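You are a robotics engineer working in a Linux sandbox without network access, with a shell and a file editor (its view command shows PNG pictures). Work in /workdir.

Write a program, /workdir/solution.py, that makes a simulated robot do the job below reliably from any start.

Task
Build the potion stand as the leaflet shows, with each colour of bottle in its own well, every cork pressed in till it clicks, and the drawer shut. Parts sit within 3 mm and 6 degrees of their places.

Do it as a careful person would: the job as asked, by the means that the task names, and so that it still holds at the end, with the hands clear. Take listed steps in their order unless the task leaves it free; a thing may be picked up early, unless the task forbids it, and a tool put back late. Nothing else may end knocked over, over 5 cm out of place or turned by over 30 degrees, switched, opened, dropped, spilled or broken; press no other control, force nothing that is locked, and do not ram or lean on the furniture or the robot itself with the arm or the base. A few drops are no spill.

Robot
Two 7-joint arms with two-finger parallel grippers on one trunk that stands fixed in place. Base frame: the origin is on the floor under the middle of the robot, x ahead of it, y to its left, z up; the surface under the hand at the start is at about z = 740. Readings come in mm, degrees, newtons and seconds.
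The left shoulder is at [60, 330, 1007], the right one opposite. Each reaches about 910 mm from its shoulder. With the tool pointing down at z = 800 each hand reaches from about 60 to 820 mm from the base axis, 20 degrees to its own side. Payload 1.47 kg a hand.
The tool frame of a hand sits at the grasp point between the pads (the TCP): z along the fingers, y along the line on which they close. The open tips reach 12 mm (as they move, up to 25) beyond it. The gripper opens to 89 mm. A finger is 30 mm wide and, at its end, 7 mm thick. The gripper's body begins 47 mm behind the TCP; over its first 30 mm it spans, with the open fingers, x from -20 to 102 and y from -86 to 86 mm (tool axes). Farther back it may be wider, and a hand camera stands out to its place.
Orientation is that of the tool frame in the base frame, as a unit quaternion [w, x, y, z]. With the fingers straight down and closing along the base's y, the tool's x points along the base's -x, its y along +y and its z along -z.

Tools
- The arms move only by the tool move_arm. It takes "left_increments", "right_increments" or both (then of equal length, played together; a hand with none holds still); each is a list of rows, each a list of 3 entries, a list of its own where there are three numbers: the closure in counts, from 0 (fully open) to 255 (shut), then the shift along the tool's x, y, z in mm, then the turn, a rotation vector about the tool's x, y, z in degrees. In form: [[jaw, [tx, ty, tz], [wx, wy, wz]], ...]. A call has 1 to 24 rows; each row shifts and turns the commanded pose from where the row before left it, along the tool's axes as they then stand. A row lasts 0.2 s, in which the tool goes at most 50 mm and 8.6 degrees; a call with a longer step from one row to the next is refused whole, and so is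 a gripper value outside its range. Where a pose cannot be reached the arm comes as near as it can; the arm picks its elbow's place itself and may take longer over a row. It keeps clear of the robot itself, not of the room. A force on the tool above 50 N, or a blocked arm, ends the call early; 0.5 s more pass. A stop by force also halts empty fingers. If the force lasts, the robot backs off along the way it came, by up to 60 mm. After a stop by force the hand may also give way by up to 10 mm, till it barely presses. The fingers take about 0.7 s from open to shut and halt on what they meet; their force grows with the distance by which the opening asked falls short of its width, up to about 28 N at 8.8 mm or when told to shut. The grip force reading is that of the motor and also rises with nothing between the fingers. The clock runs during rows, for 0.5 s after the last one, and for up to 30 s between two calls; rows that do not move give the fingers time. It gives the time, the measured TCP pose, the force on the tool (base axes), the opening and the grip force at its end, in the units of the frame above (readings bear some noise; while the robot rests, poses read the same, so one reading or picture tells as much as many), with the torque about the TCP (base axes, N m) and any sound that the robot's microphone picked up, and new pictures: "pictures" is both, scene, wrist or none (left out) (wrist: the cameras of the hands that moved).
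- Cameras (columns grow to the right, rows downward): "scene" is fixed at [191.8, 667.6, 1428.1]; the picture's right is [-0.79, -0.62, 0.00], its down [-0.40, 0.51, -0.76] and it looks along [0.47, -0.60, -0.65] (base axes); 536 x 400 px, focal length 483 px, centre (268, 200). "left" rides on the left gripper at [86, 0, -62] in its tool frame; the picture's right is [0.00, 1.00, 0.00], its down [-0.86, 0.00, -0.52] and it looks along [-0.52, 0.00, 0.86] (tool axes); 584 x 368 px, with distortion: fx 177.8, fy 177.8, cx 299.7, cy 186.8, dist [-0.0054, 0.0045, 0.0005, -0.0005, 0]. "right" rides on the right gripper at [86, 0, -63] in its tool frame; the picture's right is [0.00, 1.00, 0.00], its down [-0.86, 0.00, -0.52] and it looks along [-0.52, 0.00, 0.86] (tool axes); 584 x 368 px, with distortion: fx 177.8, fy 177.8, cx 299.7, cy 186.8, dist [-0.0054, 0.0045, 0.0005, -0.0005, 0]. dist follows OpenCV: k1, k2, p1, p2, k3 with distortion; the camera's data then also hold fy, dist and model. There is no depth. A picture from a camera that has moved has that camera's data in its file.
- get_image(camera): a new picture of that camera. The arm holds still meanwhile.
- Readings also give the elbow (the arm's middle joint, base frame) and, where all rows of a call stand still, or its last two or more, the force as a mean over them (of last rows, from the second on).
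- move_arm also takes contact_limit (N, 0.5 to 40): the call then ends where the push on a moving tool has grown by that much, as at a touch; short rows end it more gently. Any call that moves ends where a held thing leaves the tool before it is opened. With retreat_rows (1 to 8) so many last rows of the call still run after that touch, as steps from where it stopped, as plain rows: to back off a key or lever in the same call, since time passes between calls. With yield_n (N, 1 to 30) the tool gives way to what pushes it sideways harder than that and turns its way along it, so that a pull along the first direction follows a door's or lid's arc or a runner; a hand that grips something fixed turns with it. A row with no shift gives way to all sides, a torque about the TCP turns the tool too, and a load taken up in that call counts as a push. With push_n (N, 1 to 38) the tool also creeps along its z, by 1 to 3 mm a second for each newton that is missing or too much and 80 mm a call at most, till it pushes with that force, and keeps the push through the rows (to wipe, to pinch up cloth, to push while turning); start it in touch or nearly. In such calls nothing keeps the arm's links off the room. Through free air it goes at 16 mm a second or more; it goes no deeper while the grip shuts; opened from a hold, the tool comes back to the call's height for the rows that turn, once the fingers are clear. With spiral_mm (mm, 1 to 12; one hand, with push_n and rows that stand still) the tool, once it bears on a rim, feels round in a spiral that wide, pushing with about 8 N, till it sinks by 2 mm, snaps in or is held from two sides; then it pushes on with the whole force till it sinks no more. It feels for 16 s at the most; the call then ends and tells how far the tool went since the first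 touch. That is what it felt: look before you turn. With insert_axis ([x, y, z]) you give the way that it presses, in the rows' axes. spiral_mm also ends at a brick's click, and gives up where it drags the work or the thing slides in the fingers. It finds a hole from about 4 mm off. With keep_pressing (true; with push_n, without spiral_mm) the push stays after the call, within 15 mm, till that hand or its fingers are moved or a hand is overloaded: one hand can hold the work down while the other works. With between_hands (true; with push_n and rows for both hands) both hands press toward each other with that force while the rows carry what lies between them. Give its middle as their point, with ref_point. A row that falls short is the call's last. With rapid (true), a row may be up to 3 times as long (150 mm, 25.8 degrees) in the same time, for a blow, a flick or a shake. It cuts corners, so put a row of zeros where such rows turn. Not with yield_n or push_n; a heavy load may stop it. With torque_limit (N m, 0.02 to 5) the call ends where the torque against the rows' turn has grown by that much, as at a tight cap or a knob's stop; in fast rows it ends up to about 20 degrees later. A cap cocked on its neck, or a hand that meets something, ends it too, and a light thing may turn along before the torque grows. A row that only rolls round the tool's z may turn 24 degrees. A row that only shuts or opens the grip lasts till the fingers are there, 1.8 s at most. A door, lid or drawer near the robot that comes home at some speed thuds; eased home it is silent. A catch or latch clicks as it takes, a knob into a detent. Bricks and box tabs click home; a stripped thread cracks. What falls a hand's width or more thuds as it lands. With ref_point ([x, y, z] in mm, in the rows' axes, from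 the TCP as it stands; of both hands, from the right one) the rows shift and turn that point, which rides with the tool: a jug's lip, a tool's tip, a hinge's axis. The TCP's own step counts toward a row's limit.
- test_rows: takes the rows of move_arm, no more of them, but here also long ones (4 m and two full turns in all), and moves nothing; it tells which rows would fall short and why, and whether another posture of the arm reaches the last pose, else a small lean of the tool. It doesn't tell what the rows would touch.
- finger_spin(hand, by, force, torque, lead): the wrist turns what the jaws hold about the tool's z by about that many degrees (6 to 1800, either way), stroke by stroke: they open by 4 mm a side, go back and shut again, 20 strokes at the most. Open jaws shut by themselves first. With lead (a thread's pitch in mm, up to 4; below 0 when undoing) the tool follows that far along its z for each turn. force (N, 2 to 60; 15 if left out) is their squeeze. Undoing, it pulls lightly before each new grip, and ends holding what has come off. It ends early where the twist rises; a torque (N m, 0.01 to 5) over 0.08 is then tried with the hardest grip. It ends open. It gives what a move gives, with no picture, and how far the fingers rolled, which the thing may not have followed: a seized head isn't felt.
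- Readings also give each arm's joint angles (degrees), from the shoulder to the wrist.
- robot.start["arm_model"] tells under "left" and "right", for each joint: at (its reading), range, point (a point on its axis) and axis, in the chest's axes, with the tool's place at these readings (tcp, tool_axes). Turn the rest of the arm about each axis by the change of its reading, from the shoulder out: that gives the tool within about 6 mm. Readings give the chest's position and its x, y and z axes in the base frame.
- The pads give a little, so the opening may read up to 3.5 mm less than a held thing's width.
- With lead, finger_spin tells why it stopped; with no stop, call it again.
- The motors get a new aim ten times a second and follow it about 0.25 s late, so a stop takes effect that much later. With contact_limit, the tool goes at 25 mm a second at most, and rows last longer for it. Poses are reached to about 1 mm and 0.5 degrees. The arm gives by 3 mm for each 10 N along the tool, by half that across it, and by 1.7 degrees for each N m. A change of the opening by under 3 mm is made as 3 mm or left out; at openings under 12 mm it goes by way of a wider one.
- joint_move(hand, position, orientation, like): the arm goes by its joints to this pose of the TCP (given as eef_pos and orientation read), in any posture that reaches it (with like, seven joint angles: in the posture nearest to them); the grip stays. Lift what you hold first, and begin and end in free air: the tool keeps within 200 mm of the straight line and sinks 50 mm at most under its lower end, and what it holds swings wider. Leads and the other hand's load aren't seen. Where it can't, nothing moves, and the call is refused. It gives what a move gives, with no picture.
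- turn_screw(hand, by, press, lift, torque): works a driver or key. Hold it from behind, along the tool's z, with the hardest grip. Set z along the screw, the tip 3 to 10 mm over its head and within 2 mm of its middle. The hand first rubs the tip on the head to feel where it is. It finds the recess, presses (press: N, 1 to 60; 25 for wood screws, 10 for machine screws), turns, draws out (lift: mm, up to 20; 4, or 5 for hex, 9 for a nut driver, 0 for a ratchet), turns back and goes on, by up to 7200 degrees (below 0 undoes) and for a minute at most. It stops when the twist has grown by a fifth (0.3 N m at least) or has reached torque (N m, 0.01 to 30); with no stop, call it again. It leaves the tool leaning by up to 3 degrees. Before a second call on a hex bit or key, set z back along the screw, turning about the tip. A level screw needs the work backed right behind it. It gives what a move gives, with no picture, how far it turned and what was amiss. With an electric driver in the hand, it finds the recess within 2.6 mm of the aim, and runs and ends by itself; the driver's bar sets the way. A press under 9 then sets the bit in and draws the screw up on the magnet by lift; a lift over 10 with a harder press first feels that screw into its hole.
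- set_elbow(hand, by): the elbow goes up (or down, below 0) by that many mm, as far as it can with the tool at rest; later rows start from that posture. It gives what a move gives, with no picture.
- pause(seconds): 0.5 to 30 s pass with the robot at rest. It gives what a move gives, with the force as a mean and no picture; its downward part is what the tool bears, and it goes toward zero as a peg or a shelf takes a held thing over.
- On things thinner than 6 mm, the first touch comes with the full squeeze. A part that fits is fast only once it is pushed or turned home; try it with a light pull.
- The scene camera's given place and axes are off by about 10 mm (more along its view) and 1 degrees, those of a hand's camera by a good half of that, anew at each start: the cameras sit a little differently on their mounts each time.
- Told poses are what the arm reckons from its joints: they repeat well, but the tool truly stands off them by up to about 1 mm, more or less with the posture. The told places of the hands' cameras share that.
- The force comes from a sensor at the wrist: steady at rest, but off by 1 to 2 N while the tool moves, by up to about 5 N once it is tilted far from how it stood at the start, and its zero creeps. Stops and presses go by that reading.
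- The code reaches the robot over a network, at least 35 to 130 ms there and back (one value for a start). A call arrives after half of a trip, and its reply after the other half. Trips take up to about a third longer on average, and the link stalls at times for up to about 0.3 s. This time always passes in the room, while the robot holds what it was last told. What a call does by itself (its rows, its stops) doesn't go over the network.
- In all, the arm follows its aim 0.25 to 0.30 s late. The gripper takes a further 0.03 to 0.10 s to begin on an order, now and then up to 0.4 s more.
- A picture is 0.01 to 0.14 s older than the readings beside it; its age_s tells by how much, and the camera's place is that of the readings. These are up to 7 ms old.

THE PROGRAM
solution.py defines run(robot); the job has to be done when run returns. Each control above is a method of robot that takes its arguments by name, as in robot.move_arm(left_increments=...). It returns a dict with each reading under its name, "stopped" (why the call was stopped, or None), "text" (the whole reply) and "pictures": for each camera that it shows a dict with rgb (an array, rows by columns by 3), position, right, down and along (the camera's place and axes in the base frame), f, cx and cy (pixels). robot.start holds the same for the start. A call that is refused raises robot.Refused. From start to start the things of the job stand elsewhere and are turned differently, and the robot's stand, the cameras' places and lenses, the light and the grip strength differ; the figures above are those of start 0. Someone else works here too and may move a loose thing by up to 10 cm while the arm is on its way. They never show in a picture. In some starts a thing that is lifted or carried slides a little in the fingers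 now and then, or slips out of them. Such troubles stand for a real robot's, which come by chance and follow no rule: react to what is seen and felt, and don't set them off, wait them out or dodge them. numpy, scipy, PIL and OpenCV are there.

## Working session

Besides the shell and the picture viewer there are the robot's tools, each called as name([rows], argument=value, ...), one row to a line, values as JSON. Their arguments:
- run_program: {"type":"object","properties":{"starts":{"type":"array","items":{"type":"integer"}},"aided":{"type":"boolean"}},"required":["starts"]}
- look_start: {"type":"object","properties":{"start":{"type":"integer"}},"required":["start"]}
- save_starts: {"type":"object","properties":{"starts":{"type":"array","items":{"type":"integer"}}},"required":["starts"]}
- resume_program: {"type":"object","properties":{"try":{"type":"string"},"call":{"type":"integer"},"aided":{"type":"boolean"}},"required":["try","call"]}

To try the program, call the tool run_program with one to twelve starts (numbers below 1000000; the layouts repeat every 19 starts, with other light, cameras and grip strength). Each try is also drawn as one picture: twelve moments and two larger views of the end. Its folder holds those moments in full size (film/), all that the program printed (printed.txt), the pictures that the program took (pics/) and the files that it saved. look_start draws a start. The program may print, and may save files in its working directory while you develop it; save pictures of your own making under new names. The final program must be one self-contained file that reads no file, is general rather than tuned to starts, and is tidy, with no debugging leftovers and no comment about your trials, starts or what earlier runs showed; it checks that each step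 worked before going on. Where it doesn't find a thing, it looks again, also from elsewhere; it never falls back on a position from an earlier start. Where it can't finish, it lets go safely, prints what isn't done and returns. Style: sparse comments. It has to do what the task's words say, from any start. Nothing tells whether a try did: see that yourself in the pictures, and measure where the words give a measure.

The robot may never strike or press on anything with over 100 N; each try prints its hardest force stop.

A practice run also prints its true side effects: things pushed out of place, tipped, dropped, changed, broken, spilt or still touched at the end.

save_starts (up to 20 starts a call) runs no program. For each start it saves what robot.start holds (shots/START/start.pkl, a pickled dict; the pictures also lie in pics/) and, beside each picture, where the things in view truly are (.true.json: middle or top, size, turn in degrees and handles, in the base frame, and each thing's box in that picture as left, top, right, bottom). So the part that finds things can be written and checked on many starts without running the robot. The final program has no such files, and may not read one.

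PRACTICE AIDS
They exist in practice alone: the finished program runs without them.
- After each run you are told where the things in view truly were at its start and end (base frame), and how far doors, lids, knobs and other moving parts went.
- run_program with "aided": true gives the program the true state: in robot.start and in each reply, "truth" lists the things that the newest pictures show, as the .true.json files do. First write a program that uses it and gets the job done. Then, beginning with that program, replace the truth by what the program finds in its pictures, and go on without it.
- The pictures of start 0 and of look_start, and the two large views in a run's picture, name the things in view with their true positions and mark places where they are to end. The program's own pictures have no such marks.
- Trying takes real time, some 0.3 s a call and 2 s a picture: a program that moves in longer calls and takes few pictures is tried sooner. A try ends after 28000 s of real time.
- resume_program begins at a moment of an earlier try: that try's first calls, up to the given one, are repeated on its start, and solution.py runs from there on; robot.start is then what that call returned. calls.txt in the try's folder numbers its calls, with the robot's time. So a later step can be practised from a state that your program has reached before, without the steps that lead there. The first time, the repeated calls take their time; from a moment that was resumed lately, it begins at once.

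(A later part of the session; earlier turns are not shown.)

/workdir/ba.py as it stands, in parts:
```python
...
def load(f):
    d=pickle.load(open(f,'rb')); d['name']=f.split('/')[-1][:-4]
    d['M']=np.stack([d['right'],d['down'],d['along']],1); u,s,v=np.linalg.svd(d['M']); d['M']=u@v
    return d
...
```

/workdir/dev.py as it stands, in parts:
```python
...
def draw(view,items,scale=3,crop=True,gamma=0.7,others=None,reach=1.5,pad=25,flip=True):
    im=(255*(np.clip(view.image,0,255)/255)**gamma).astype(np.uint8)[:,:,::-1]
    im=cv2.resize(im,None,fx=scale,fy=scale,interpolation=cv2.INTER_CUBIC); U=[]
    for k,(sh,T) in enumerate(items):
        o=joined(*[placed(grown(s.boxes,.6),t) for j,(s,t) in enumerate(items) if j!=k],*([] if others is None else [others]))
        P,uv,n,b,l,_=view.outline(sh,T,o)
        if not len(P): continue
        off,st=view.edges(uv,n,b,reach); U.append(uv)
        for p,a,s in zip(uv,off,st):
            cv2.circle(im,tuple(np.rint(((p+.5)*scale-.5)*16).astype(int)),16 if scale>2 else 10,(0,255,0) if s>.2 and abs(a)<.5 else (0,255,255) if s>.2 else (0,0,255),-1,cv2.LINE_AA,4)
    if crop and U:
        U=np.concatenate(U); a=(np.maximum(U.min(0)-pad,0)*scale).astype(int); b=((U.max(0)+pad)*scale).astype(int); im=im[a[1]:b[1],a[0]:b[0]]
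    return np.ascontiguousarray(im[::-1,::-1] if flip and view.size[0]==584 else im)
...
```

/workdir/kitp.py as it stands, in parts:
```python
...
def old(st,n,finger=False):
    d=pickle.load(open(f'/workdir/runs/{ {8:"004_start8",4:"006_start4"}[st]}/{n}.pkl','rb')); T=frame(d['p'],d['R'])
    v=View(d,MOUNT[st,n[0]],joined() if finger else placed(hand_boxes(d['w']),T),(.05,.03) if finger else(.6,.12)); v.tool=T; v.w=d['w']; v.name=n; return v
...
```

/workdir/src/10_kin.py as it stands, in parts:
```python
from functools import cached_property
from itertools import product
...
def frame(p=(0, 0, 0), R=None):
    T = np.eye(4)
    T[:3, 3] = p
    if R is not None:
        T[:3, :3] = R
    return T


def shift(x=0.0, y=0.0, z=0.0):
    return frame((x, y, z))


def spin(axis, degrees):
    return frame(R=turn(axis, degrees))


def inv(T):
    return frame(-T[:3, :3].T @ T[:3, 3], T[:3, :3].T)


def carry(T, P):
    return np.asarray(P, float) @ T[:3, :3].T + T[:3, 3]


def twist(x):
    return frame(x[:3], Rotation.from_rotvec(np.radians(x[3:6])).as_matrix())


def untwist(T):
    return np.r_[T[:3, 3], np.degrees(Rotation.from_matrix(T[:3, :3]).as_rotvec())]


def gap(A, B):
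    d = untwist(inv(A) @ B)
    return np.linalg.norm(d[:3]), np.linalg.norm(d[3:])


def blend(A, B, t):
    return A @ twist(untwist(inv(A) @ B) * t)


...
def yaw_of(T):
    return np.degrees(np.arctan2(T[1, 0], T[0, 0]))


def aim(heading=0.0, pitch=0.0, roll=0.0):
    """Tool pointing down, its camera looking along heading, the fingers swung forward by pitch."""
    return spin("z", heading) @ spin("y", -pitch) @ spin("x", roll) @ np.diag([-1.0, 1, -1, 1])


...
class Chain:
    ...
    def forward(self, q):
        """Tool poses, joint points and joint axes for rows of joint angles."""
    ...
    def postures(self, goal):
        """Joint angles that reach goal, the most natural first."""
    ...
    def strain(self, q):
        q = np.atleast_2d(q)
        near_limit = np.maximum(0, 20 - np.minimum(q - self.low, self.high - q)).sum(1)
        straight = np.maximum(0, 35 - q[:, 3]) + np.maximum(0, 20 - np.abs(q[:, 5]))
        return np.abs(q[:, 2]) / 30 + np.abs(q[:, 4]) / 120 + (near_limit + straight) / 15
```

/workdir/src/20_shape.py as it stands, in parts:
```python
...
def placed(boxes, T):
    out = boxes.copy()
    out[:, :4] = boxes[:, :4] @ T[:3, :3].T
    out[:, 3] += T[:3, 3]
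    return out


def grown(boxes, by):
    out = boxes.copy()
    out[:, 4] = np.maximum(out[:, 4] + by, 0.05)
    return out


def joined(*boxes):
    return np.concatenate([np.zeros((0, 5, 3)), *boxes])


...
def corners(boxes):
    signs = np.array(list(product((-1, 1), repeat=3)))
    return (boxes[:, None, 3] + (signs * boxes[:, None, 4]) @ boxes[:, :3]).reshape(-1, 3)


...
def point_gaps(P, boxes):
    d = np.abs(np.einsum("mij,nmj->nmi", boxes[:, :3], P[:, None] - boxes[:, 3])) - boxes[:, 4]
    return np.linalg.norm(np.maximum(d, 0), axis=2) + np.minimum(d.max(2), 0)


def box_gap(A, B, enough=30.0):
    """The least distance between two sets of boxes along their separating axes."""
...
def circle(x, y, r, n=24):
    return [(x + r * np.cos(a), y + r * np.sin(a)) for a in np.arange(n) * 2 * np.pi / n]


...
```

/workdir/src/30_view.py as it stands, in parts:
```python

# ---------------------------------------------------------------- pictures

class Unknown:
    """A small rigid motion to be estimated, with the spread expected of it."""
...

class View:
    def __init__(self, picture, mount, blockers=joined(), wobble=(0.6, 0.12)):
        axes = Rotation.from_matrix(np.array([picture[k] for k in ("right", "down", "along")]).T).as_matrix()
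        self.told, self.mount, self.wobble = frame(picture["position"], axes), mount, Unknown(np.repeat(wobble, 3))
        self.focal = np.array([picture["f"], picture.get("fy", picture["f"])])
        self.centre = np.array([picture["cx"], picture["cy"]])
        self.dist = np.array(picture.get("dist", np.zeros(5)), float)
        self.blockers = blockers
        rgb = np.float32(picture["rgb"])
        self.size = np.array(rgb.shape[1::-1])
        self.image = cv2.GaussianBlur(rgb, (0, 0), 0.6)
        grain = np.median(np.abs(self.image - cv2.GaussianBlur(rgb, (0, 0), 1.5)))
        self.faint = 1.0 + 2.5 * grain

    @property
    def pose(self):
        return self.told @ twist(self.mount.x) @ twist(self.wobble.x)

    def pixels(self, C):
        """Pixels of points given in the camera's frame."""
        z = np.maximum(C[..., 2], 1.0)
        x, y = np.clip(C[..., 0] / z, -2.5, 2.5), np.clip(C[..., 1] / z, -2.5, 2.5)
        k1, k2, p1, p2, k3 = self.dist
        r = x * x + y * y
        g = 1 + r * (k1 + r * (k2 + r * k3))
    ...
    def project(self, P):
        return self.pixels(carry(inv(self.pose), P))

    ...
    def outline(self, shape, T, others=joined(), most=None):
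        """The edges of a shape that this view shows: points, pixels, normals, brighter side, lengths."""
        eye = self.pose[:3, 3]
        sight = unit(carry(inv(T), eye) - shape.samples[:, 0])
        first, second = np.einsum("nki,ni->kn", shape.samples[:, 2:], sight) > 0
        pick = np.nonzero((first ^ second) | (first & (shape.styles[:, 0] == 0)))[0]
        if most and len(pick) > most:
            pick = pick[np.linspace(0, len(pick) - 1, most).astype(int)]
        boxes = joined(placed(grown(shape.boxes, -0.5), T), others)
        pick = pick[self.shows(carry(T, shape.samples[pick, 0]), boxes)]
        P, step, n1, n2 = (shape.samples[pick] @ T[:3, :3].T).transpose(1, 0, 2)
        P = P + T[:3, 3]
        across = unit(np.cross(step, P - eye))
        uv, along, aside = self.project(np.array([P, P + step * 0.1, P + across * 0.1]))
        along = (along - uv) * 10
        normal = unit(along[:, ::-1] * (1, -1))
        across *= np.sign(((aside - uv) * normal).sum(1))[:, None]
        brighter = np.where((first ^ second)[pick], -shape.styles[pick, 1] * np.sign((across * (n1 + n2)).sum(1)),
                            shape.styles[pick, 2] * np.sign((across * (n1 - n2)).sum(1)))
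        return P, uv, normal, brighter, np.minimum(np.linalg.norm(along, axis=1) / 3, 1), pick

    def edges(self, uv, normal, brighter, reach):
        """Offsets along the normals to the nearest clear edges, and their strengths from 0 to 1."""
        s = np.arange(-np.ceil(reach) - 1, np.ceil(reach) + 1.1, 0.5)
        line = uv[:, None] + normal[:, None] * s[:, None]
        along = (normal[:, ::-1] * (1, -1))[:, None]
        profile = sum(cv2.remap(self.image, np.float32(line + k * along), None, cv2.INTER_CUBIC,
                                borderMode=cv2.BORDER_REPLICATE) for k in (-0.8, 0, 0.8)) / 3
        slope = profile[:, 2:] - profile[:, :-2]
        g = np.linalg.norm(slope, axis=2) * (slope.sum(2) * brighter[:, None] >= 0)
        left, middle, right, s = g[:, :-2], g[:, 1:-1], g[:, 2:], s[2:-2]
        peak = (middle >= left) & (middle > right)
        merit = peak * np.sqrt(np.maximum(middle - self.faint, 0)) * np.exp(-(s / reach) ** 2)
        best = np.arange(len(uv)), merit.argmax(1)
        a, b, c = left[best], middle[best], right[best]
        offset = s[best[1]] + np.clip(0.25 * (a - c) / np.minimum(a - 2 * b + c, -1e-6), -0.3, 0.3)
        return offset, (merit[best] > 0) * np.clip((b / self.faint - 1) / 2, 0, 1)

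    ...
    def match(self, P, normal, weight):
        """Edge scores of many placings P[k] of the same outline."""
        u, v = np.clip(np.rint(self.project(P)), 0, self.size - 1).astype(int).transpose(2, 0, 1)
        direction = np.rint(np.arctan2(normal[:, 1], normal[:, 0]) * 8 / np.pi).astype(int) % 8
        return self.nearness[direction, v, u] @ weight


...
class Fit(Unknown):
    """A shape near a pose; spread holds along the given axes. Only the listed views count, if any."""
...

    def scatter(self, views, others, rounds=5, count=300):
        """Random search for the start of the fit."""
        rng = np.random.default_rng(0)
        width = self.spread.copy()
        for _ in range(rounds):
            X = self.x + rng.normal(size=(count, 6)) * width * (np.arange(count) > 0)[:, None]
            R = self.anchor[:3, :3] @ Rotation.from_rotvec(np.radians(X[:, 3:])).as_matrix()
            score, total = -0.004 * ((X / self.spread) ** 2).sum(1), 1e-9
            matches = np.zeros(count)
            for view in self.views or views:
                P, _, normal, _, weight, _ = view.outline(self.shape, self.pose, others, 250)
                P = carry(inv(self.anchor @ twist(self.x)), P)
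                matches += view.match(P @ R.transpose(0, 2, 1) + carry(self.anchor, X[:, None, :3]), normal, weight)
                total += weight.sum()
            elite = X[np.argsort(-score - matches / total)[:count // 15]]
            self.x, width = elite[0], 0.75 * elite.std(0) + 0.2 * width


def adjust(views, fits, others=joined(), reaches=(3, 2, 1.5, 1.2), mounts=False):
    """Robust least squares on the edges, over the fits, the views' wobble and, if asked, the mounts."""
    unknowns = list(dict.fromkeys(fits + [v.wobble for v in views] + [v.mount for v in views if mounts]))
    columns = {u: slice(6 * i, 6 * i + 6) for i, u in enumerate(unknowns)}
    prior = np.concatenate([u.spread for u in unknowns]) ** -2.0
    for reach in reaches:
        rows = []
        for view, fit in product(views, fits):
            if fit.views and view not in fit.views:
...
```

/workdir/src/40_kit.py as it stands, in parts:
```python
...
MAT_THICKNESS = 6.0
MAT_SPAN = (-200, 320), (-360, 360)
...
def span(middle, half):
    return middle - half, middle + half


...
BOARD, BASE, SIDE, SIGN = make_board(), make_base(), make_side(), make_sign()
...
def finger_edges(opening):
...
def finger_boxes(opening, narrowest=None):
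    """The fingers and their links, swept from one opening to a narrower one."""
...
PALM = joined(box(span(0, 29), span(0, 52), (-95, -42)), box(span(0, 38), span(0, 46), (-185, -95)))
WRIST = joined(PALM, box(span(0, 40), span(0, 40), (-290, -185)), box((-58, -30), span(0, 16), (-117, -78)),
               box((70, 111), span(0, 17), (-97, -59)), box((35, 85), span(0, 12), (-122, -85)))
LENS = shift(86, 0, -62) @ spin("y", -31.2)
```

```bash
cd /workdir && python - <<'E'
s=open('src/30_view.py').read()
a=s.index('class View:'); b=s.index('    @property\n    def pose(self):\n        return self.told')
s=s[:a]+'''class Lens:
    """A camera at a place: what it would show, without a picture."""

    def __init__(self, picture, told, mount, blockers, wobble=(0.6, 0.12)):
        self.told, self.mount, self.blockers = told, mount, blockers
        self.wobble = Unknown(np.repeat(wobble, 3))
        self.focal = np.array([picture["f"], picture.get("fy", picture["f"])])
        self.centre = np.array([picture["cx"], picture["cy"]])
        self.dist = np.array(picture.get("dist", np.zeros(5)), float)
        self.size = np.array(picture["rgb"].shape[1::-1])

'''+s[b:]
s=s.replace('''
    def edges(self, uv, normal, brighter, reach):''','''

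def camera_pose(picture):
    axes = np.array([picture[k] for k in ("right", "down", "along")]).T
    return frame(picture["position"], Rotation.from_matrix(axes).as_matrix())


class View(Lens):
    def __init__(self, picture, mount, blockers, wobble=(0.6, 0.12)):
        super().__init__(picture, camera_pose(picture), mount, blockers, wobble)
        rgb = np.float32(picture["rgb"])
        self.image = cv2.GaussianBlur(rgb, (0, 0), 0.6)
        grain = np.median(np.abs(self.image - cv2.GaussianBlur(rgb, (0, 0), 1.5)))
        self.faint = 1.0 + 2.5 * grain

    def edges(self, uv, normal, brighter, reach):''')
s=s.replace(", 1), pick\n",", 1)\n").replace("P, _, normal, _, weight, _ =","P, _, normal, _, weight =")
a=s.index('def adjust(')
s=s[:a]+'''class Problem:
    """Fits seen in views: the unknowns are the fits, the views' wobble and, if asked, the cameras' mounts."""

    def __init__(self, views, fits, others=joined(), mounts=False):
        self.views, self.fits, self.others = views, fits, others
        self.unknowns = list(dict.fromkeys(fits + [v.wobble for v in views] + [v.mount for v in views if mounts]))
        self.columns = {u: slice(6 * i, 6 * i + 6) for i, u in enumerate(self.unknowns)}
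        self.prior = np.concatenate([u.spread for u in self.unknowns]) ** -2.0

    def equations(self):
        for view, (i, fit) in product(self.views, enumerate(self.fits)):
            if fit.views and view not in fit.views:
                continue
            around = joined(self.others, *[f.boxes() for f in self.fits if f is not fit])
            P, uv, normal, brighter, length = view.outline(fit.shape, fit.pose, around)
            if not len(P):
                continue
            pull = ((view.project(P + 0.1 * np.eye(3)[:, None]) - uv) * normal).sum(2).T * 10
            J = np.zeros((len(P), len(self.prior)))
            for unknown, T, sign in ((fit, fit.anchor @ twist(fit.x), 1), (view.wobble, view.pose, -1),
                                     (view.mount, view.pose, -1)):
                if unknown in self.columns:
                    lever = np.radians(np.cross(P - T[:3, 3], pull))
                    J[:, self.columns[unknown]] = sign * np.c_[pull @ T[:3, :3], lever @ T[:3, :3]]
            yield view, (uv, normal, brighter), J, length, np.full(len(P), i)

    def solve(self, reaches=(3, 2, 1.5, 1.2)):
        """Robust least squares on the edges. Each fit learns how much of it was seen, and how well it agrees."""
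        for reach in reaches:
            rows = [(*view.edges(*marks, reach), *rest) for view, marks, *rest in self.equations()]
            if not rows:
                return
            offset, strength, J, length, owner = map(np.concatenate, zip(*rows))
            x = np.concatenate([u.x for u in self.unknowns])
            step = np.zeros(len(x))
            for scale in (1.0, 0.6, 0.4, 0.35):
                weight = 4 * strength * length / (1 + ((offset - J @ step) / (scale * reach)) ** 2) ** 2
                normal = J.T @ (J * weight[:, None]) + np.diag(self.prior)
                step = np.linalg.solve(normal, J.T @ (weight * offset) - self.prior * x)
            for u in self.unknowns:
                u.x = u.x + step[self.columns[u]]
        agree = np.minimum(2 * strength, 1) * np.exp(-((offset - J @ step) / 0.8) ** 2)
        for i, fit in enumerate(self.fits):
            fit.seen = length[owner == i].sum()
            fit.support = (agree * length)[owner == i].sum() / (fit.seen + 2)

    def doubt(self, points):
        """How uncertain the views leave the first fit's place against the others', at these points."""
        normal = np.diag(self.prior) + sum(J.T @ (J * length[:, None]) for _, _, J, length, _ in self.equations())
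        covariance, worst = np.linalg.inv(normal), 0.0
        for p in points:
            A = np.zeros((3, len(normal)))
            for fit in self.fits[0], min(self.fits[1:], key=lambda f: np.linalg.norm(f.pose[:3, 3] - p)):
                R, lever = fit.anchor[:3, :3], p - fit.anchor[:3, 3]
                A[:, self.columns[fit]] = np.c_[R, np.radians(np.cross(R.T, lever)).T]
                A *= -1
            worst = max(worst, np.trace(A @ covariance @ A.T))
        return np.sqrt(worst)
'''
s=s.replace("    def scatter(self, views, others, rounds=5, count=300):","    def scatter(self, views, others=joined(), rounds=5, count=300):")
open('src/30_view.py','w').write(s)
s=open('src/40_kit.py').read()
s=s.replace('LENS = shift(86, 0, -62) @ spin("y", -31.2)\n','')
open('src/40_kit.py','w').write(s)
s=open('dev.py').read().replace("P,uv,n,b,l,_=","P,uv,n,b,l=")
open('dev.py','w').write(s)
E
cat > src/50_hand.py <<'E'


# ---------------------------------------------------------------- the hands

class Trouble(Exception):
    """A step didn't work; it may be tried again."""


class Dropped(Trouble):
    pass


class Hand:
    def __init__(self, robot, side):
        self.robot, self.side, self.chain = robot, side, Chain(robot.start, side)
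        self.mount = Unknown([7, 7, 7, 0.7, 0.7, 0.7])
        self.jaw, self.load, self.grip, self.width = 0, None, None, 0.0
        self.read(robot.start)
        self.picture = robot.start["pictures"][side]
        self.camera = inv(self.pose) @ camera_pose(self.picture)

    def read(self, reply):
        w, x, y, z = reply[self.side + "_orientation"]
        self.pose = frame(reply[self.side + "_eef_pos"], Rotation.from_quat([x, y, z, w]).as_matrix())
        self.q = np.array(reply[self.side + "_joint angles"], float)
        self.force = np.array(reply[self.side + "_wrist_force"], float)
        self.opening = reply[self.side + "_opening"]
        self.stopped, self.text = reply["stopped"], reply["text"]
        if self.load:
            if self.opening < max(self.width - 4.5, 0.3 * self.width):
                thing = self.let_go()
                thing.lost = True
                raise Dropped(f"the {thing.name} slipped out of the {self.side} hand")
            self.load.pose = self.pose @ self.grip

    def call(self, tool, **arguments):
        try:
            self.read(getattr(self.robot, tool)(**arguments))
        except self.robot.Refused as refusal:
            raise Trouble(f"{tool} was refused: {refusal}") from None

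    def take(self, thing):
        self.load, self.grip, self.width = thing, inv(self.pose) @ thing.pose, self.opening

    def let_go(self):
        thing, self.load = self.load, None
        return thing

    def rows(self, steps, **options):
        rows = [[self.jaw, s[:3].tolist(), s[3:].tolist()] for s in steps]
        self.call("move_arm", **{self.side + "_increments": rows}, **options)

    def line(self, goal, pace=30.0, **options):
        """Straight to a pose; False if something stopped the hand."""
        distance, angle = gap(self.pose, goal)
        n = int(max(distance / pace, angle / 7)) + 1
        poses = [blend(self.pose, goal, i / n) for i in range(n + 1)]
        steps = [untwist(inv(a) @ b) for a, b in zip(poses, poses[1:])]
        for i in range(0, n, 24):
            self.rows(steps[i:i + 24], **options)
            if self.stopped:
                return False
        return True

    def go(self, goal, pace=30.0, **options):
        if not self.line(goal, pace, **options) or max(gap(self.pose, goal)) > 5:
            raise Trouble(f"the {self.side} hand didn't get to its place ({self.stopped or 'out of reach'})")

    def settle(self, goal, within=0.4, tries=3):
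        for _ in range(tries):
            distance, angle = gap(self.pose, goal)
            if distance < within and angle < within:
                break
            self.go(goal)

    def swing(self, goal, q):
        x, y, z, w = Rotation.from_matrix(goal[:3, :3]).as_quat().tolist()
        self.call("joint_move", hand=self.side, position=goal[:3, 3].tolist(), orientation=[w, x, y, z],
                  like=q.tolist())
        if self.stopped:
            raise Trouble(f"the {self.side} arm was stopped on its way ({self.stopped})")
        self.rest()

    def rest(self):
        self.call("pause", seconds=0.5)

    def open(self, opening):
        jaw = int(np.clip(round((88.9 - opening) / 0.3505), 0, 255)) if opening else 255
        if jaw != self.jaw:
            self.jaw = jaw
            self.rows([np.zeros(6)])

    def boxes(self, opening=None, narrowest=None):
        return joined(finger_boxes(self.opening if opening is None else opening, narrowest), grown(WRIST, 3))

    def links(self, q):
        """Centres and radii of balls that cover the arm, for rows of joint angles."""
        _, P, axes = self.chain.forward(q)
        balls = [(P[:, 0] + (P[:, 2] - P[:, 0]) * t, 75) for t in (0.4, 0.7, 1)]
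        balls += [(P[:, 3] + (P[:, 4] - P[:, 3]) * t, 85 - 25 * t) for t in np.linspace(0, 1, 6)]
        balls += [(P[:, 4] + axes[:, 5] * k, 55) for k in (-45, 45)]
        return np.stack([c for c, _ in balls], 1), np.array([r for _, r in balls])

    def solid(self, q=None):
        """The whole arm as boxes in the base frame."""
        centres, radii = self.links(self.q if q is None else q)
        balls = [box(*[span(v, 0.8 * r) for v in c]) for c, r in zip(centres[0], radii)]
        return joined(placed(self.boxes(), self.pose if q is None else self.chain.forward(q)[0][0]), *balls)

    def own_blockers(self, pose):
        return placed(joined(grown(finger_boxes(self.opening), 1.2), PALM), pose)
E
cat > src/60_world.py <<'E'


# ---------------------------------------------------------------- the work place, and moving about in it

UP = np.array([0.0, 0.0, 1.0])
LIFTS = ((0, 0, 0), (0, 0, 50), (0, 0, 110), (-70, 0, 60), (-40, 0, 180), (-110, 0, 250))


def moved(T, by):
    return frame(by) @ T


class Thing:
    def __init__(self, name, shape, colour=None):
        self.name, self.shape, self.colour = name, shape, colour
        self.pose, self.lost, self.done = None, False, False

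    def boxes(self):
        return placed(self.shape.boxes, self.pose)


class World:
    def __init__(self, robot):
        self.robot = robot
        self.left, self.right = self.hands = Hand(robot, "left"), Hand(robot, "right")
        self.board = Thing("board", BOARD)
        self.things = [self.board]

    def other(self, hand):
        return self.right if hand is self.left else self.left

    def height(self, p):
        """The height of the mat or the table under a point."""
        x, y, _ = carry(inv(self.board.pose), p)
        (x0, x1), (y0, y1) = MAT_SPAN
        return self.board.pose[2, 3] - (0 if x0 < x < x1 and y0 < y < y1 else MAT_THICKNESS)

    def solids(self, ignore=()):
        return joined(*[t.boxes() for t in self.things if t.pose is not None and not t.lost and t not in ignore])

    def obstacles(self, ignore=()):
        ground = joined(box(*MAT_SPAN, (-50, 0)), box(span(0, 1500), span(0, 1500), (-300, -MAT_THICKNESS)))
        feet = [box(span(x, 72), span(y, 72), (z - 300, z + 70)) for x, y, z in (h.chain.points[0] for h in self.hands)]
        return joined(self.solids(ignore), placed(ground, self.board.pose), *feet)

    @staticmethod
    def clearance(hand, q, boxes, obstacles, poses=None):
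        """The least gap between obstacles and an arm that carries these boxes through rows of joint angles."""
        poses = hand.chain.forward(q)[0] if poses is None else poses
        centres, radii = hand.links(q)
        arm = (point_gaps(centres[:, 4:].reshape(-1, 3), obstacles).min(1).reshape(len(centres), -1) - radii[4:]).min()
        return min(arm, box_gap(joined(*[placed(boxes, T) for T in poses]), obstacles))

    def straight(self, hand, q, start, goal, boxes, obstacles, margin):
        """The joint angles at the end of a straight move, or None if it is blocked or out of reach."""
        distance, angle = gap(start, goal)
        poses = np.array([blend(start, goal, t) for t in np.linspace(0, 1, int(max(distance / 12, angle / 5)) + 2)])
        Q, ok = hand.chain.solve(poses, np.tile(q, (len(poses), 1)), margin=4)
        smooth = ok.all() and np.abs(np.diff(Q, axis=0)).max() < 14 and hand.chain.strain(Q).max() < 6
        return Q[-1] if smooth and self.clearance(hand, Q, boxes, obstacles, poses) >= margin else None

    def swings(self, hand, q0, q1, boxes, obstacles):
        """The stops of a clear move by the joints, or None."""
        Q = np.linspace(q0, q1, int(np.abs(q1 - q0).max() / 3) + 2)
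        poses = hand.chain.forward(Q)[0]
        if self.clearance(hand, Q, boxes, obstacles, poses) < 18:
            return None
        for n in (1, 2, 3, 4):
            cuts = np.linspace(0, len(Q) - 1, n + 1).astype(int)
            legs = [poses[a:b + 1, :3, 3] for a, b in zip(cuts, cuts[1:])]
            if all(np.linalg.norm(p - np.linspace(p[0], p[-1], len(p)), axis=1).max() < 130
                   and p[:, 2].min() > min(p[0, 2], p[-1, 2]) - 25 for p in legs):
                return [(poses[i], Q[i]) for i in cuts[1:]]
        return None

    def route(self, hand, goal, q):
        """Legs to a pose: straight ones have no joint angles."""
        boxes = joined(hand.boxes(), *([placed(hand.load.shape.boxes, hand.grip)] if hand.load else []))
        obstacles = joined(self.obstacles([hand.load]), grown(self.other(hand).solid(), 4))
        ends = [(hand.pose, hand.q), (goal, q)]
        margins = [min(4, self.clearance(hand, at, boxes, obstacles, [T]) - 0.5) for T, at in ends]
        if gap(hand.pose, goal)[0] < 150 and np.abs(q - hand.q).max() < 30:
            if self.straight(hand, hand.q, hand.pose, goal, boxes, obstacles, min(margins)) is not None:
                return [(goal, None)]

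        @cache
        def raised(end, lift):
            T, at = ends[end]
            return self.straight(hand, at, T, moved(T, lift), boxes, obstacles, margins[end]) if any(lift) else at

        for detour, (a, b) in product((0, 120, 240), sorted(product(LIFTS, LIFTS), key=lambda p: np.abs(p).sum())):
            stops = [raised(0, a), raised(1, b)]
            if stops[0] is None or stops[1] is None:
                continue
            if detour:
                middle = np.mean(stops, axis=0)
                high, ok = hand.chain.solve(moved(hand.chain.forward(middle)[0][0], (-detour / 4, 0, detour)), middle)
                stops.insert(1, high[0])
            legs = [self.swings(hand, p, r, boxes, obstacles) for p, r in zip(stops, stops[1:])]
            if None not in legs:
                legs = sum(legs, [])
                legs[-1] = moved(goal, b), stops[-1]
                return [(moved(hand.pose, a), None)] * any(a) + legs + [(goal, None)] * any(b)
        return None

    def travel(self, hand, goal, q=None, may_park=True):
        for q in hand.chain.postures(goal)[:3] if q is None else [q]:
            legs = self.route(hand, goal, q)
            if legs is None and may_park:
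                self.park(self.other(hand))
                legs = self.route(hand, goal, q)
            if legs is not None:
                for pose, at in legs:
                    hand.go(pose) if at is None else hand.swing(pose, at)
                return
        raise Trouble(f"no clear way for the {hand.side} hand")

    def park(self, hand):
        x, y, z = hand.chain.points[0]
        pose = shift(x + 260, y * 1.2, z + 60) @ aim(-np.sign(y) * 30)
        if gap(hand.pose, pose)[0] > 10:
            self.travel(hand, pose, may_park=False)

    def lens(self, hand, pose, other_q=None):
        blockers = joined(hand.own_blockers(pose), self.other(hand).solid(other_q))
        return Lens(hand.picture, pose @ hand.camera, hand.mount, blockers)

    def look(self, hand):
        picture = self.robot.get_image(camera=hand.side)["pictures"][hand.side]
        return View(picture, hand.mount, joined(hand.own_blockers(hand.pose), grown(self.other(hand).solid(), 1)))
E
sed -i 's/^from functools import cached_property/from functools import cache, cached_property/' src/10_kin.py
cat > src/70_find.py <<'E'


# ---------------------------------------------------------------- finding things

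FIXED = [1e-3] * 6


def sweep(views, shape, seeds, half, step, others=joined(), most=200):
    """Slides each seed pose over a level grid; the best pose of each with its score, best first."""
    line = np.arange(-half, half + 0.1, step)
    grid = np.array([(x, y, 0) for x in line for y in line])
    found = []
    for seed in seeds:
        score, total = 0.0, 4.0
        for view in views:
            P, _, normal, _, weight = view.outline(shape, seed, others, most)
            if len(P):
                score, total = score + view.match(P + grid[:, None], normal, weight), total + weight.sum()
        if total > 4:
            found.append((np.max(score) / total, moved(seed, grid[np.argmax(score)])))
    return sorted(found, key=lambda f: -f[0])


def finger_fit(hand, picture):
    view = View(picture, hand.mount, joined(), (0.05, 0.03))
    return Fit(finger_edges(hand.opening), hand.pose, FIXED, views=[view])


def align_camera(hand, fingers):
    """Where the camera really sits, from the outlines of its own fingers."""
    views = [f.views[0] for f in fingers]
    best = -1.0
    line = np.arange(-21, 22, 3.0)
    grid = np.array(list(product(line, repeat=3)))
    score = 0
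    for f, view in zip(fingers, views):
        P, _, normal, _, weight = view.outline(f.shape, f.pose)
        score = score + view.match(P - (grid @ view.told[:3, :3].T)[:, None], normal, weight)
    for start in grid[np.argsort(-score)[:6]]:
        hand.mount.x = np.r_[start, 0, 0, 0]
        Problem(views, fingers, mounts=True).solve((4, 3, 2, 1.5))
        support = np.mean([f.support for f in fingers])
        if support > best:
            best, x = support, hand.mount.x
    hand.mount.x = x
    return best


def find_board(views, table):
    seeds = [shift(x, y, table + MAT_THICKNESS) @ spin("z", a)
             for x, y, a in product(range(330, 800, 80), range(-240, 250, 80), range(-12, 13, 3))]
    best = None
    for _, seed in sweep(views, BOARD, seeds, 40, 8, most=300)[:6]:
        fit = Fit(BOARD, seed, [8, 8, 4, 0.2, 0.2, 2])
        fit.scatter(views)
        for view in views:
            view.wobble = Unknown([1, 1, 1, 0.6, 0.6, 0.6])
        Problem(views, [fit]).solve((5, 4, 3, 2, 1.5))
        if best is None or fit.support > best.support:
            best = fit
    return best
E
cat > t7.py <<'E'
from dev import *
class R: pass
def truth(st):
    seen={}
    for c in ('scene','left','right'):
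        t=json.load(open(f'/workdir/shots/{st}/pics/000_{c}.true.json'))
        for o in (t if isinstance(t,list) else t.get('things',t)): seen[o['name'],tuple(o['centre'])]=o
    return list(seen.values())
if __name__=='__main__':
  for st in range(19):
    r=R(); r.start=pickle.load(open(f'shots/{st}/start.pkl','rb')); w=World(r); t=time.time(); V=[]; out=[]
    for h in w.hands:
        s=align_camera(h,[finger_fit(h,h.picture)]); out+=[round(float(s),2),h.mount.x[:3].round(1)]
        V.append(View(h.picture,h.mount,joined(h.own_blockers(h.pose),w.other(h).solid())))
    t1=time.time(); b=find_board(V,740); tr=[o for o in truth(st) if o['name']=='potion stand base'][0]
    print(st,*out,round(b.support,2),round(b.seen),b.pose[:3,3]-[*tr['centre'][:2],746],round(yaw_of(b.pose)-tr['yaw']-90,1),round(t1-t,1),round(time.time()-t1,1))
E
python t7.py
```

```text
0 0.92 [  5.3   4.4 -13.9] 0.91 [ 2.6 -6.8  1.6] 0.82 899 [ 0.55 -0.25  0.44] -0.1 0.5 4.1
1 0.93 [-1.9 -2.9 -0.4] 0.91 [ -3.1  -0.3 -14.9] 0.81 1095 [-0.52 -1.49 -0.14] -0.1 0.4 4.3
2 0.92 [-10.   -1.1   4.2] 0.93 [-6.2  0.5 -2.4] 0.83 1272 [-0.1  -0.33 -0.26] 0.3 0.4 3.7
3 0.9 [-3.2  2.5  7.7] 0.92 [-3.6  3.1 -2.3] 0.84 1181 [-0.19 -0.27 -0.23] -0.5 0.3 3.0
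4 0.94 [-3.7 -0.3 -8.7] 0.94 [-1.7  6.3  7.6] 0.83 996 [-1.26 -1.69 -0.46] -0.3 0.2 2.9
5 0.92 [-0.5  6.1 -0.6] 0.9 [-1.4 -1.  -2.2] 0.82 1186 [-0.35 -0.46  0.14] -0.4 0.3 2.8
6 0.91 [ 2.6 -2.1  2. ] 0.89 [-2.3  1.2  8.3] 0.77 1190 [-0.38 -0.11 -0.02] -0.0 0.4 2.8
7 0.92 [ 2.5 -4.7  5.8] 0.92 [-0.8  3.9 -5.7] 0.85 801 [0.15 0.19 0.19] -0.4 0.4 4.3
8 0.92 [-4.2 -2.9 13.4] 0.86 [6.3 4.5 3.8] 0.86 1259 [ 0.62 -0.93 -0.38] -0.1 0.4 3.8
9 0.9 [-4.   2.  -1.8] 0.93 [-5.9  1.6 -2.3] 0.81 1148 [ 0.27 -1.39 -0.58] 0.2 0.3 3.0
10 0.89 [-5.7 -1.1  3.7] 0.93 [ 4.9 -7.3  5.2] 0.83 1114 [-0.35 -0.63  0.18] 0.2 0.4 4.0
11 0.94 [-2.1  3.2 -8.2] 0.91 [6.6 2.  3.9] 0.84 1197 [ 0.28 -0.16  0.  ] 0.1 0.3 4.2
12 0.93 [0.8 6.  5.2] 0.93 [-2.4  0.3 -7.6] 0.83 1004 [ 0.08 -0.97 -0.39] -0.1 0.4 4.2
13 0.87 [-3.9 -4.9 -5.3] 0.84 [-4.6  7.1  8.8] 0.84 1282 [ 0.39 -0.59 -1.03] -0.1 0.4 3.5
14 0.89 [4.4 0.5 5.6] 0.94 [0.7 3.6 0.8] 0.84 1031 [ 0.24 -1.63  0.66] -0.4 0.4 4.2
15 0.87 [ 5.  -4.1  1.2] 0.92 [-5.3  1.  -4.3] 0.79 1152 [-0.33 -1.18 -0.15] -0.1 0.4 4.1
16 0.92 [7.6 2.1 4. ] 0.92 [ 2.2 -3.8 -2.2] 0.81 1270 [ 0.24 -0.72  0.28] 0.2 0.4 3.5
17 0.94 [-2.   2.4  9.7] 0.93 [-1.7 -4.4  1.6] 0.83 1189 [-0.43 -0.94  0.27] -0.4 0.3 4.4
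18 0.91 [ 6.2 -3.2  3.4] 0.93 [ 2.7 -0.2  9.6] 0.82 1328 [ 0.63 -0.11  0.17] 0.1 0.4 3.8
```

```bash
cd /workdir && cat > t8.py <<'E'
from t7 import *
im=np.full((800,1100,3),255,np.uint8); px=lambda p:(int(560-p[1]),int(420-p[0]))
for b in joined(BOARD.boxes,box(*MAT_SPAN,(0,1)),BASE.boxes):
    cv2.polylines(im,[cv2.convexHull(np.array([px(p) for p in corners(b[None])]))],True,(150,150,150))
for st in range(19):
    T=truth(st); b=[o for o in T if o['name']=='potion stand base'][0]; B=shift(*b['centre'][:2],746)@spin('z',b['yaw']+90)
    for o in T:
        p=carry(inv(B),o['centre'])
        if o['name']=='cork':
            a=np.radians(o['yaw']-b['yaw']-90); cv2.circle(im,px(p),6,(0,140,255),1 if o['tilt']>45 and o['tilt']<135 else -1); cv2.line(im,px(p),px(p+11*np.array([np.cos(a),np.sin(a),0])),(0,100,200),2)
            if abs(o['tilt']-90)>3: print(st,'cork',p,o['tilt'])
        elif o['name']=='potion bottle':
            cv2.circle(im,px(p),12,(255,0,0) if o['tilt']<20 else (0,0,255),1)
            if o['tilt']>2: print(st,'bottle',p,o['tilt'])
        elif o['name']=='herb drawer':
            D=inv(B)@shift(*o['centre'])@spin('z',o['yaw']+90); cv2.polylines(im,[np.array([px(carry(D,(x,y,0))) for x,y in[(-23+7,-58),(30,-58),(30,58),(-16,58),(-16,0),(-30,0),(-16,0)]])],True,(0,150,0))
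            if abs(p[0]-5)+abs(p[1]+255)>6: print(st,'drawer',p,o['yaw']-b['yaw'],o['tilt'])
        else: continue
        cv2.putText(im,str(st),(px(p)[0]+6,px(p)[1]-5),0,.3,(0,0,0))
cv2.imwrite('v/a.png',im)
E
python t8.py
```

```text
0 drawer [-158.97  -71.78   16.  ] 146.0 0
0 bottle [-231.48  302.53    5.  ] 92
0 cork [ 44.38 369.18   2.  ] 97
2 bottle [-230.47  147.04    5.  ] 92
3 bottle [-66.74 395.31   5.  ] 92
4 bottle [-62. 393.   5.] 92
5 drawer [  -5.25 -215.12   16.  ] -4.0 0
5 cork [ 42.54 370.8    4.  ] 180
6 drawer [-178.04    0.89   16.  ] 218.0 0
6 bottle [-54.8 389.1   6. ] 90
7 bottle [-151.77  386.41    5.  ] 92
8 drawer [-133.53  -86.68   16.  ] 173.0 0
8 bottle [-179.22  390.19    5.  ] 92
10 bottle [-235.04  229.14    5.  ] 92
11 drawer [ 168. -288.   16.] 253.0 0
11 bottle [-192.  399.    5.] 92
11 bottle [-56. 387.   5.] 92
12 bottle [-233.37  337.35    6.  ] 90
13 bottle [-225.  120.    6.] 90
14 drawer [ 163.68 -269.88   16.  ] 74.0 0
14 bottle [-224.47  277.      5.  ] 92
15 drawer [   6. -306.   16.] -1.0 0
16 drawer [  14.23 -299.8    16.  ] 195.0 0
16 bottle [-231.68  208.99    5.  ] 92
16 bottle [-145.92  395.51    5.  ] 92
17 bottle [-228.  344.    5.] 92
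17 bottle [-238.  211.    5.] 92
18 drawer [   8.99 -315.51   16.  ] 1.0 0
```

View /workdir/v/a.png

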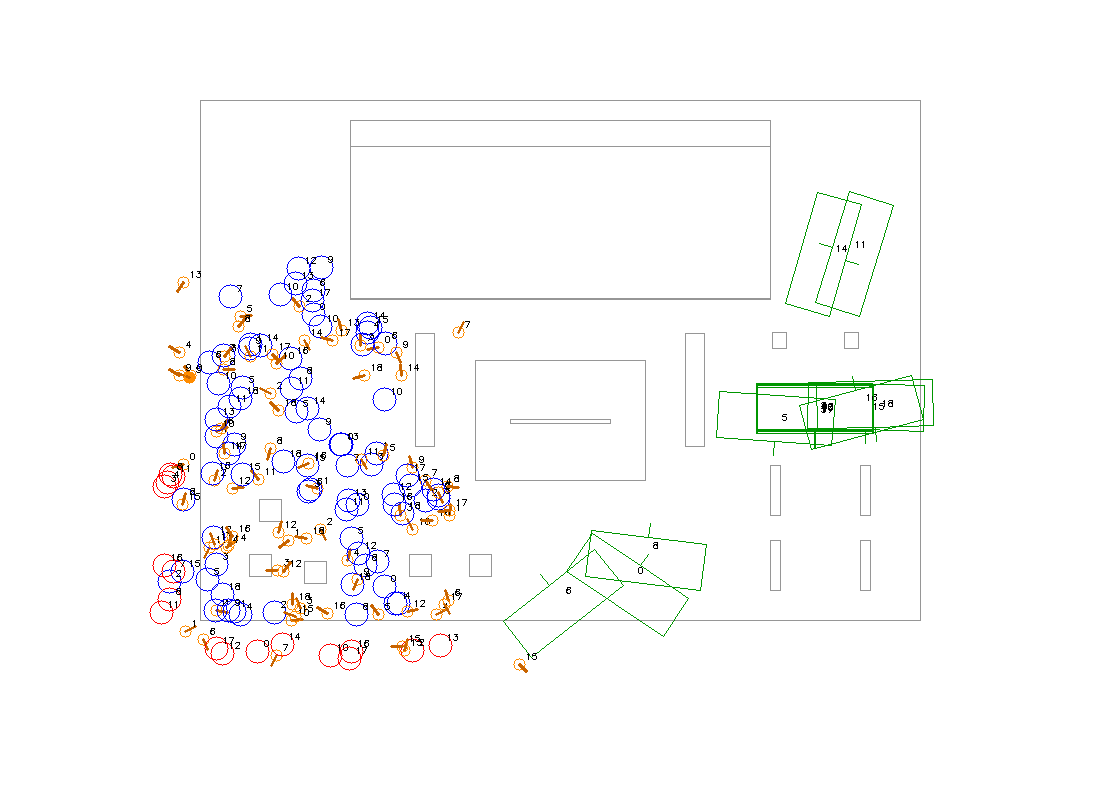

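```bash
cd /workdir && df -h /workdir | tail -1; head -5 runs/007_start4/calls.txt | cut -c1-250; ls runs/006_start4/pics | head -4; cat > src/80_build.py <<'E'


# ---------------------------------------------------------------- the job

RESTING = [2, 2, 0.5, 0.2, 0.2, 1.5]
SURVEY = {"left": [(-150, 100, 200, 0, -10), (-150, 330, 200, -25, -10), (10, 390, 190, -35, -5), (70, 280, 220, 10, -20)],
          "right": [(-150, -80, 200, 10, -10), (-130, -300, 200, 25, -10), (90, -330, 210, 0, -10)]}


class Builder(World):
    def __init__(self, robot):
        super().__init__(robot)
        self.base = Thing("base", BASE)
        self.sides = [Thing("left side", SIDE), Thing("right side", SIDE)]
        self.shelves = [Thing("three-well shelf", LOWER_SHELF), Thing("two-well shelf", UPPER_SHELF)]
        self.sign, self.drawer = Thing("sign", SIGN), Thing("drawer", DRAWER)
        self.things += [self.base, *self.sides, *self.shelves, self.sign, self.drawer]

    def calibrate(self):
        self.fingers, views = [], []
        for hand in self.hands:
            fingers = [finger_fit(hand, hand.picture)]
            first = View(hand.picture, hand.mount, joined(hand.own_blockers(hand.pose), self.other(hand).solid()))
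            for opening in (18, 50):
                hand.open(opening)
                fingers.append(finger_fit(hand, self.robot.get_image(camera=hand.side)["pictures"][hand.side]))
            hand.open(89)
            print("align", align_camera(hand, fingers), hand.mount.x)
            self.fingers += fingers
            views.append(first)
        fit = find_board(views, 740)
        print("board", fit.support, fit.seen)
        self.board.pose = fit.pose
        homes = [(0, 0, BASE_THICKNESS), (30, 135, 7.5), (30, -135, 7.5), (-145, -260, 9), (-70, -260, 9), (80, -255, 0)]
        for thing, home in zip(self.things[1:], homes):
            thing.pose = self.board.pose @ shift(*home)

    def survey(self):
        views = []
        for hand in self.hands:
            for x, y, z, heading, pitch in SURVEY[hand.side]:
                try:
                    self.travel(hand, self.board.pose @ shift(x, y, z) @ aim(heading, pitch))
                except Trouble as trouble:
                    print(trouble)
                    continue
                views.append(self.look(hand))
            self.park(hand)
        known = [t for t in self.things if t.pose is not None]
        fits = [Fit(t.shape, t.pose, [2, 2, 1, 0.3, 0.3, 0.5], views=views) for t in known]
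        Problem(views + [f.views[0] for f in self.fingers], fits + self.fingers, mounts=True).solve((4, 3, 2, 1.5, 1.2))
        for t, f in zip(known, fits):
            t.pose = f.pose
            print(t.name, f.x, f.support, f.seen)
        print([h.mount.x for h in self.hands])
        return views


def run(robot):
    builder = Builder(robot)
    builder.calibrate()
    builder.survey()
E
cat > harness.py <<'E'


# ================= development harness (not part of the final program)
import pickle as _pk, json as _js, os as _os, time as _tm, copy as _cp, traceback as _tb
np.set_printoptions(precision=2, suppress=True, linewidth=170, legacy="1.25")
def _pack(r):
    if not isinstance(r, dict) or not r.get('pictures'): return r
    return dict(r, pictures={k: dict(p, rgb=cv2.imencode('.png', p['rgb'])[1]) for k, p in r['pictures'].items()})
def _unpack(r):
    if not isinstance(r, dict) or not r.get('pictures'): return r
    return dict(r, pictures={k: dict(p, rgb=cv2.imdecode(p['rgb'], 1)) for k, p in r['pictures'].items()})
def _load(path):
    out = []
    with open(path + '/log.pkl', 'rb') as f:
        while True:
            try: out.append(_pk.load(f))
            except Exception: return out
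class EndOfLog(BaseException): pass
class _Refused(Exception): pass
class Tape:
    """Replays a log up to a call, then goes on with the live robot, recording."""
    def __init__(s, robot=None, path=None, upto=None):
        s.robot, s.n, s.clock = robot, 0, 0
        s.Refused = robot.Refused if robot else _Refused
        s.old = _load(path) if path else []
        if upto is not None: s.old = s.old[:upto + 1]
        s.start = _unpack(s.old[0]) if s.old else robot.start
        s.f = open('log.pkl', 'wb') if robot else None
        s.put(_pack(s.start))
    def put(s, x):
        if s.f: _pk.dump(x, s.f); s.f.flush()
    def __getattr__(s, name):
        def call(**kw):
            s.n += 1
            if s.n < len(s.old):
                nm, k0, r = s.old[s.n]
                if nm != name or k0.get('hand', k0.get('camera')) != kw.get('hand', kw.get('camera')): raise EndOfLog(f'call {s.n}: log has {nm}, program wants {name}')
                s.put((nm, k0, r)); r = _unpack(r)
            elif s.robot is None: raise EndOfLog(f'end of log at {s.n}')
            else:
                try: r = getattr(s.robot, name)(**kw)
                except s.Refused as e: r = str(e)
                s.put((name, kw, _pack(r)))
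            if isinstance(r, str): raise s.Refused(r)
            s.clock = r.get('clock', s.clock)
            return r
        return call
import builtins as _bi
TAPE = None
def print(*a, **k):
    _bi.print(f'[{TAPE.n} {TAPE.clock:.0f}s]' if TAPE else '', *[round(float(x), 2) if isinstance(x, (float, np.floating)) else x for x in a], flush=True, **k)
_run = run
def run(robot):
    global TAPE
    cfg = _js.load(open('/workdir/devcfg.json'))
    resumed = robot.start.get('clock', 0) > 0
    TAPE = Tape(robot, '/workdir/runs/' + cfg['try'] if resumed else None, cfg['call'] if resumed else None)
    if _os.path.exists('/workdir/hook.py'): exec(open('/workdir/hook.py').read(), globals())
    t = _tm.time()
    try: _run(TAPE)
    except BaseException: _bi.print(_tb.format_exc())
    print('real time', _tm.time() - t, 'cpu', _tm.process_time())
E
cat > mk.sh <<'E'
#!/bin/sh
cd /workdir; if [ "$1" = final ]; then cat src/*.py > solution.py; else cat src/*.py harness.py > solution.py; [ -n "$1" ] && echo "{\"try\":\"$1\",\"call\":$2}" > devcfg.json; fi; python -m py_compile solution.py
E
chmod +x mk.sh; echo '{}' > devcfg.json; ./mk.sh
```

```text
/dev/vda        252G  1.6G   80G   2% /
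1 1.9 s joint_move
2 3.2 s move_arm
3 5.2 s joint_move
4 6.7 s move_arm
5 8.1 s move_arm
000_left.json
000_left.png
000_right.json
000_right.png
```

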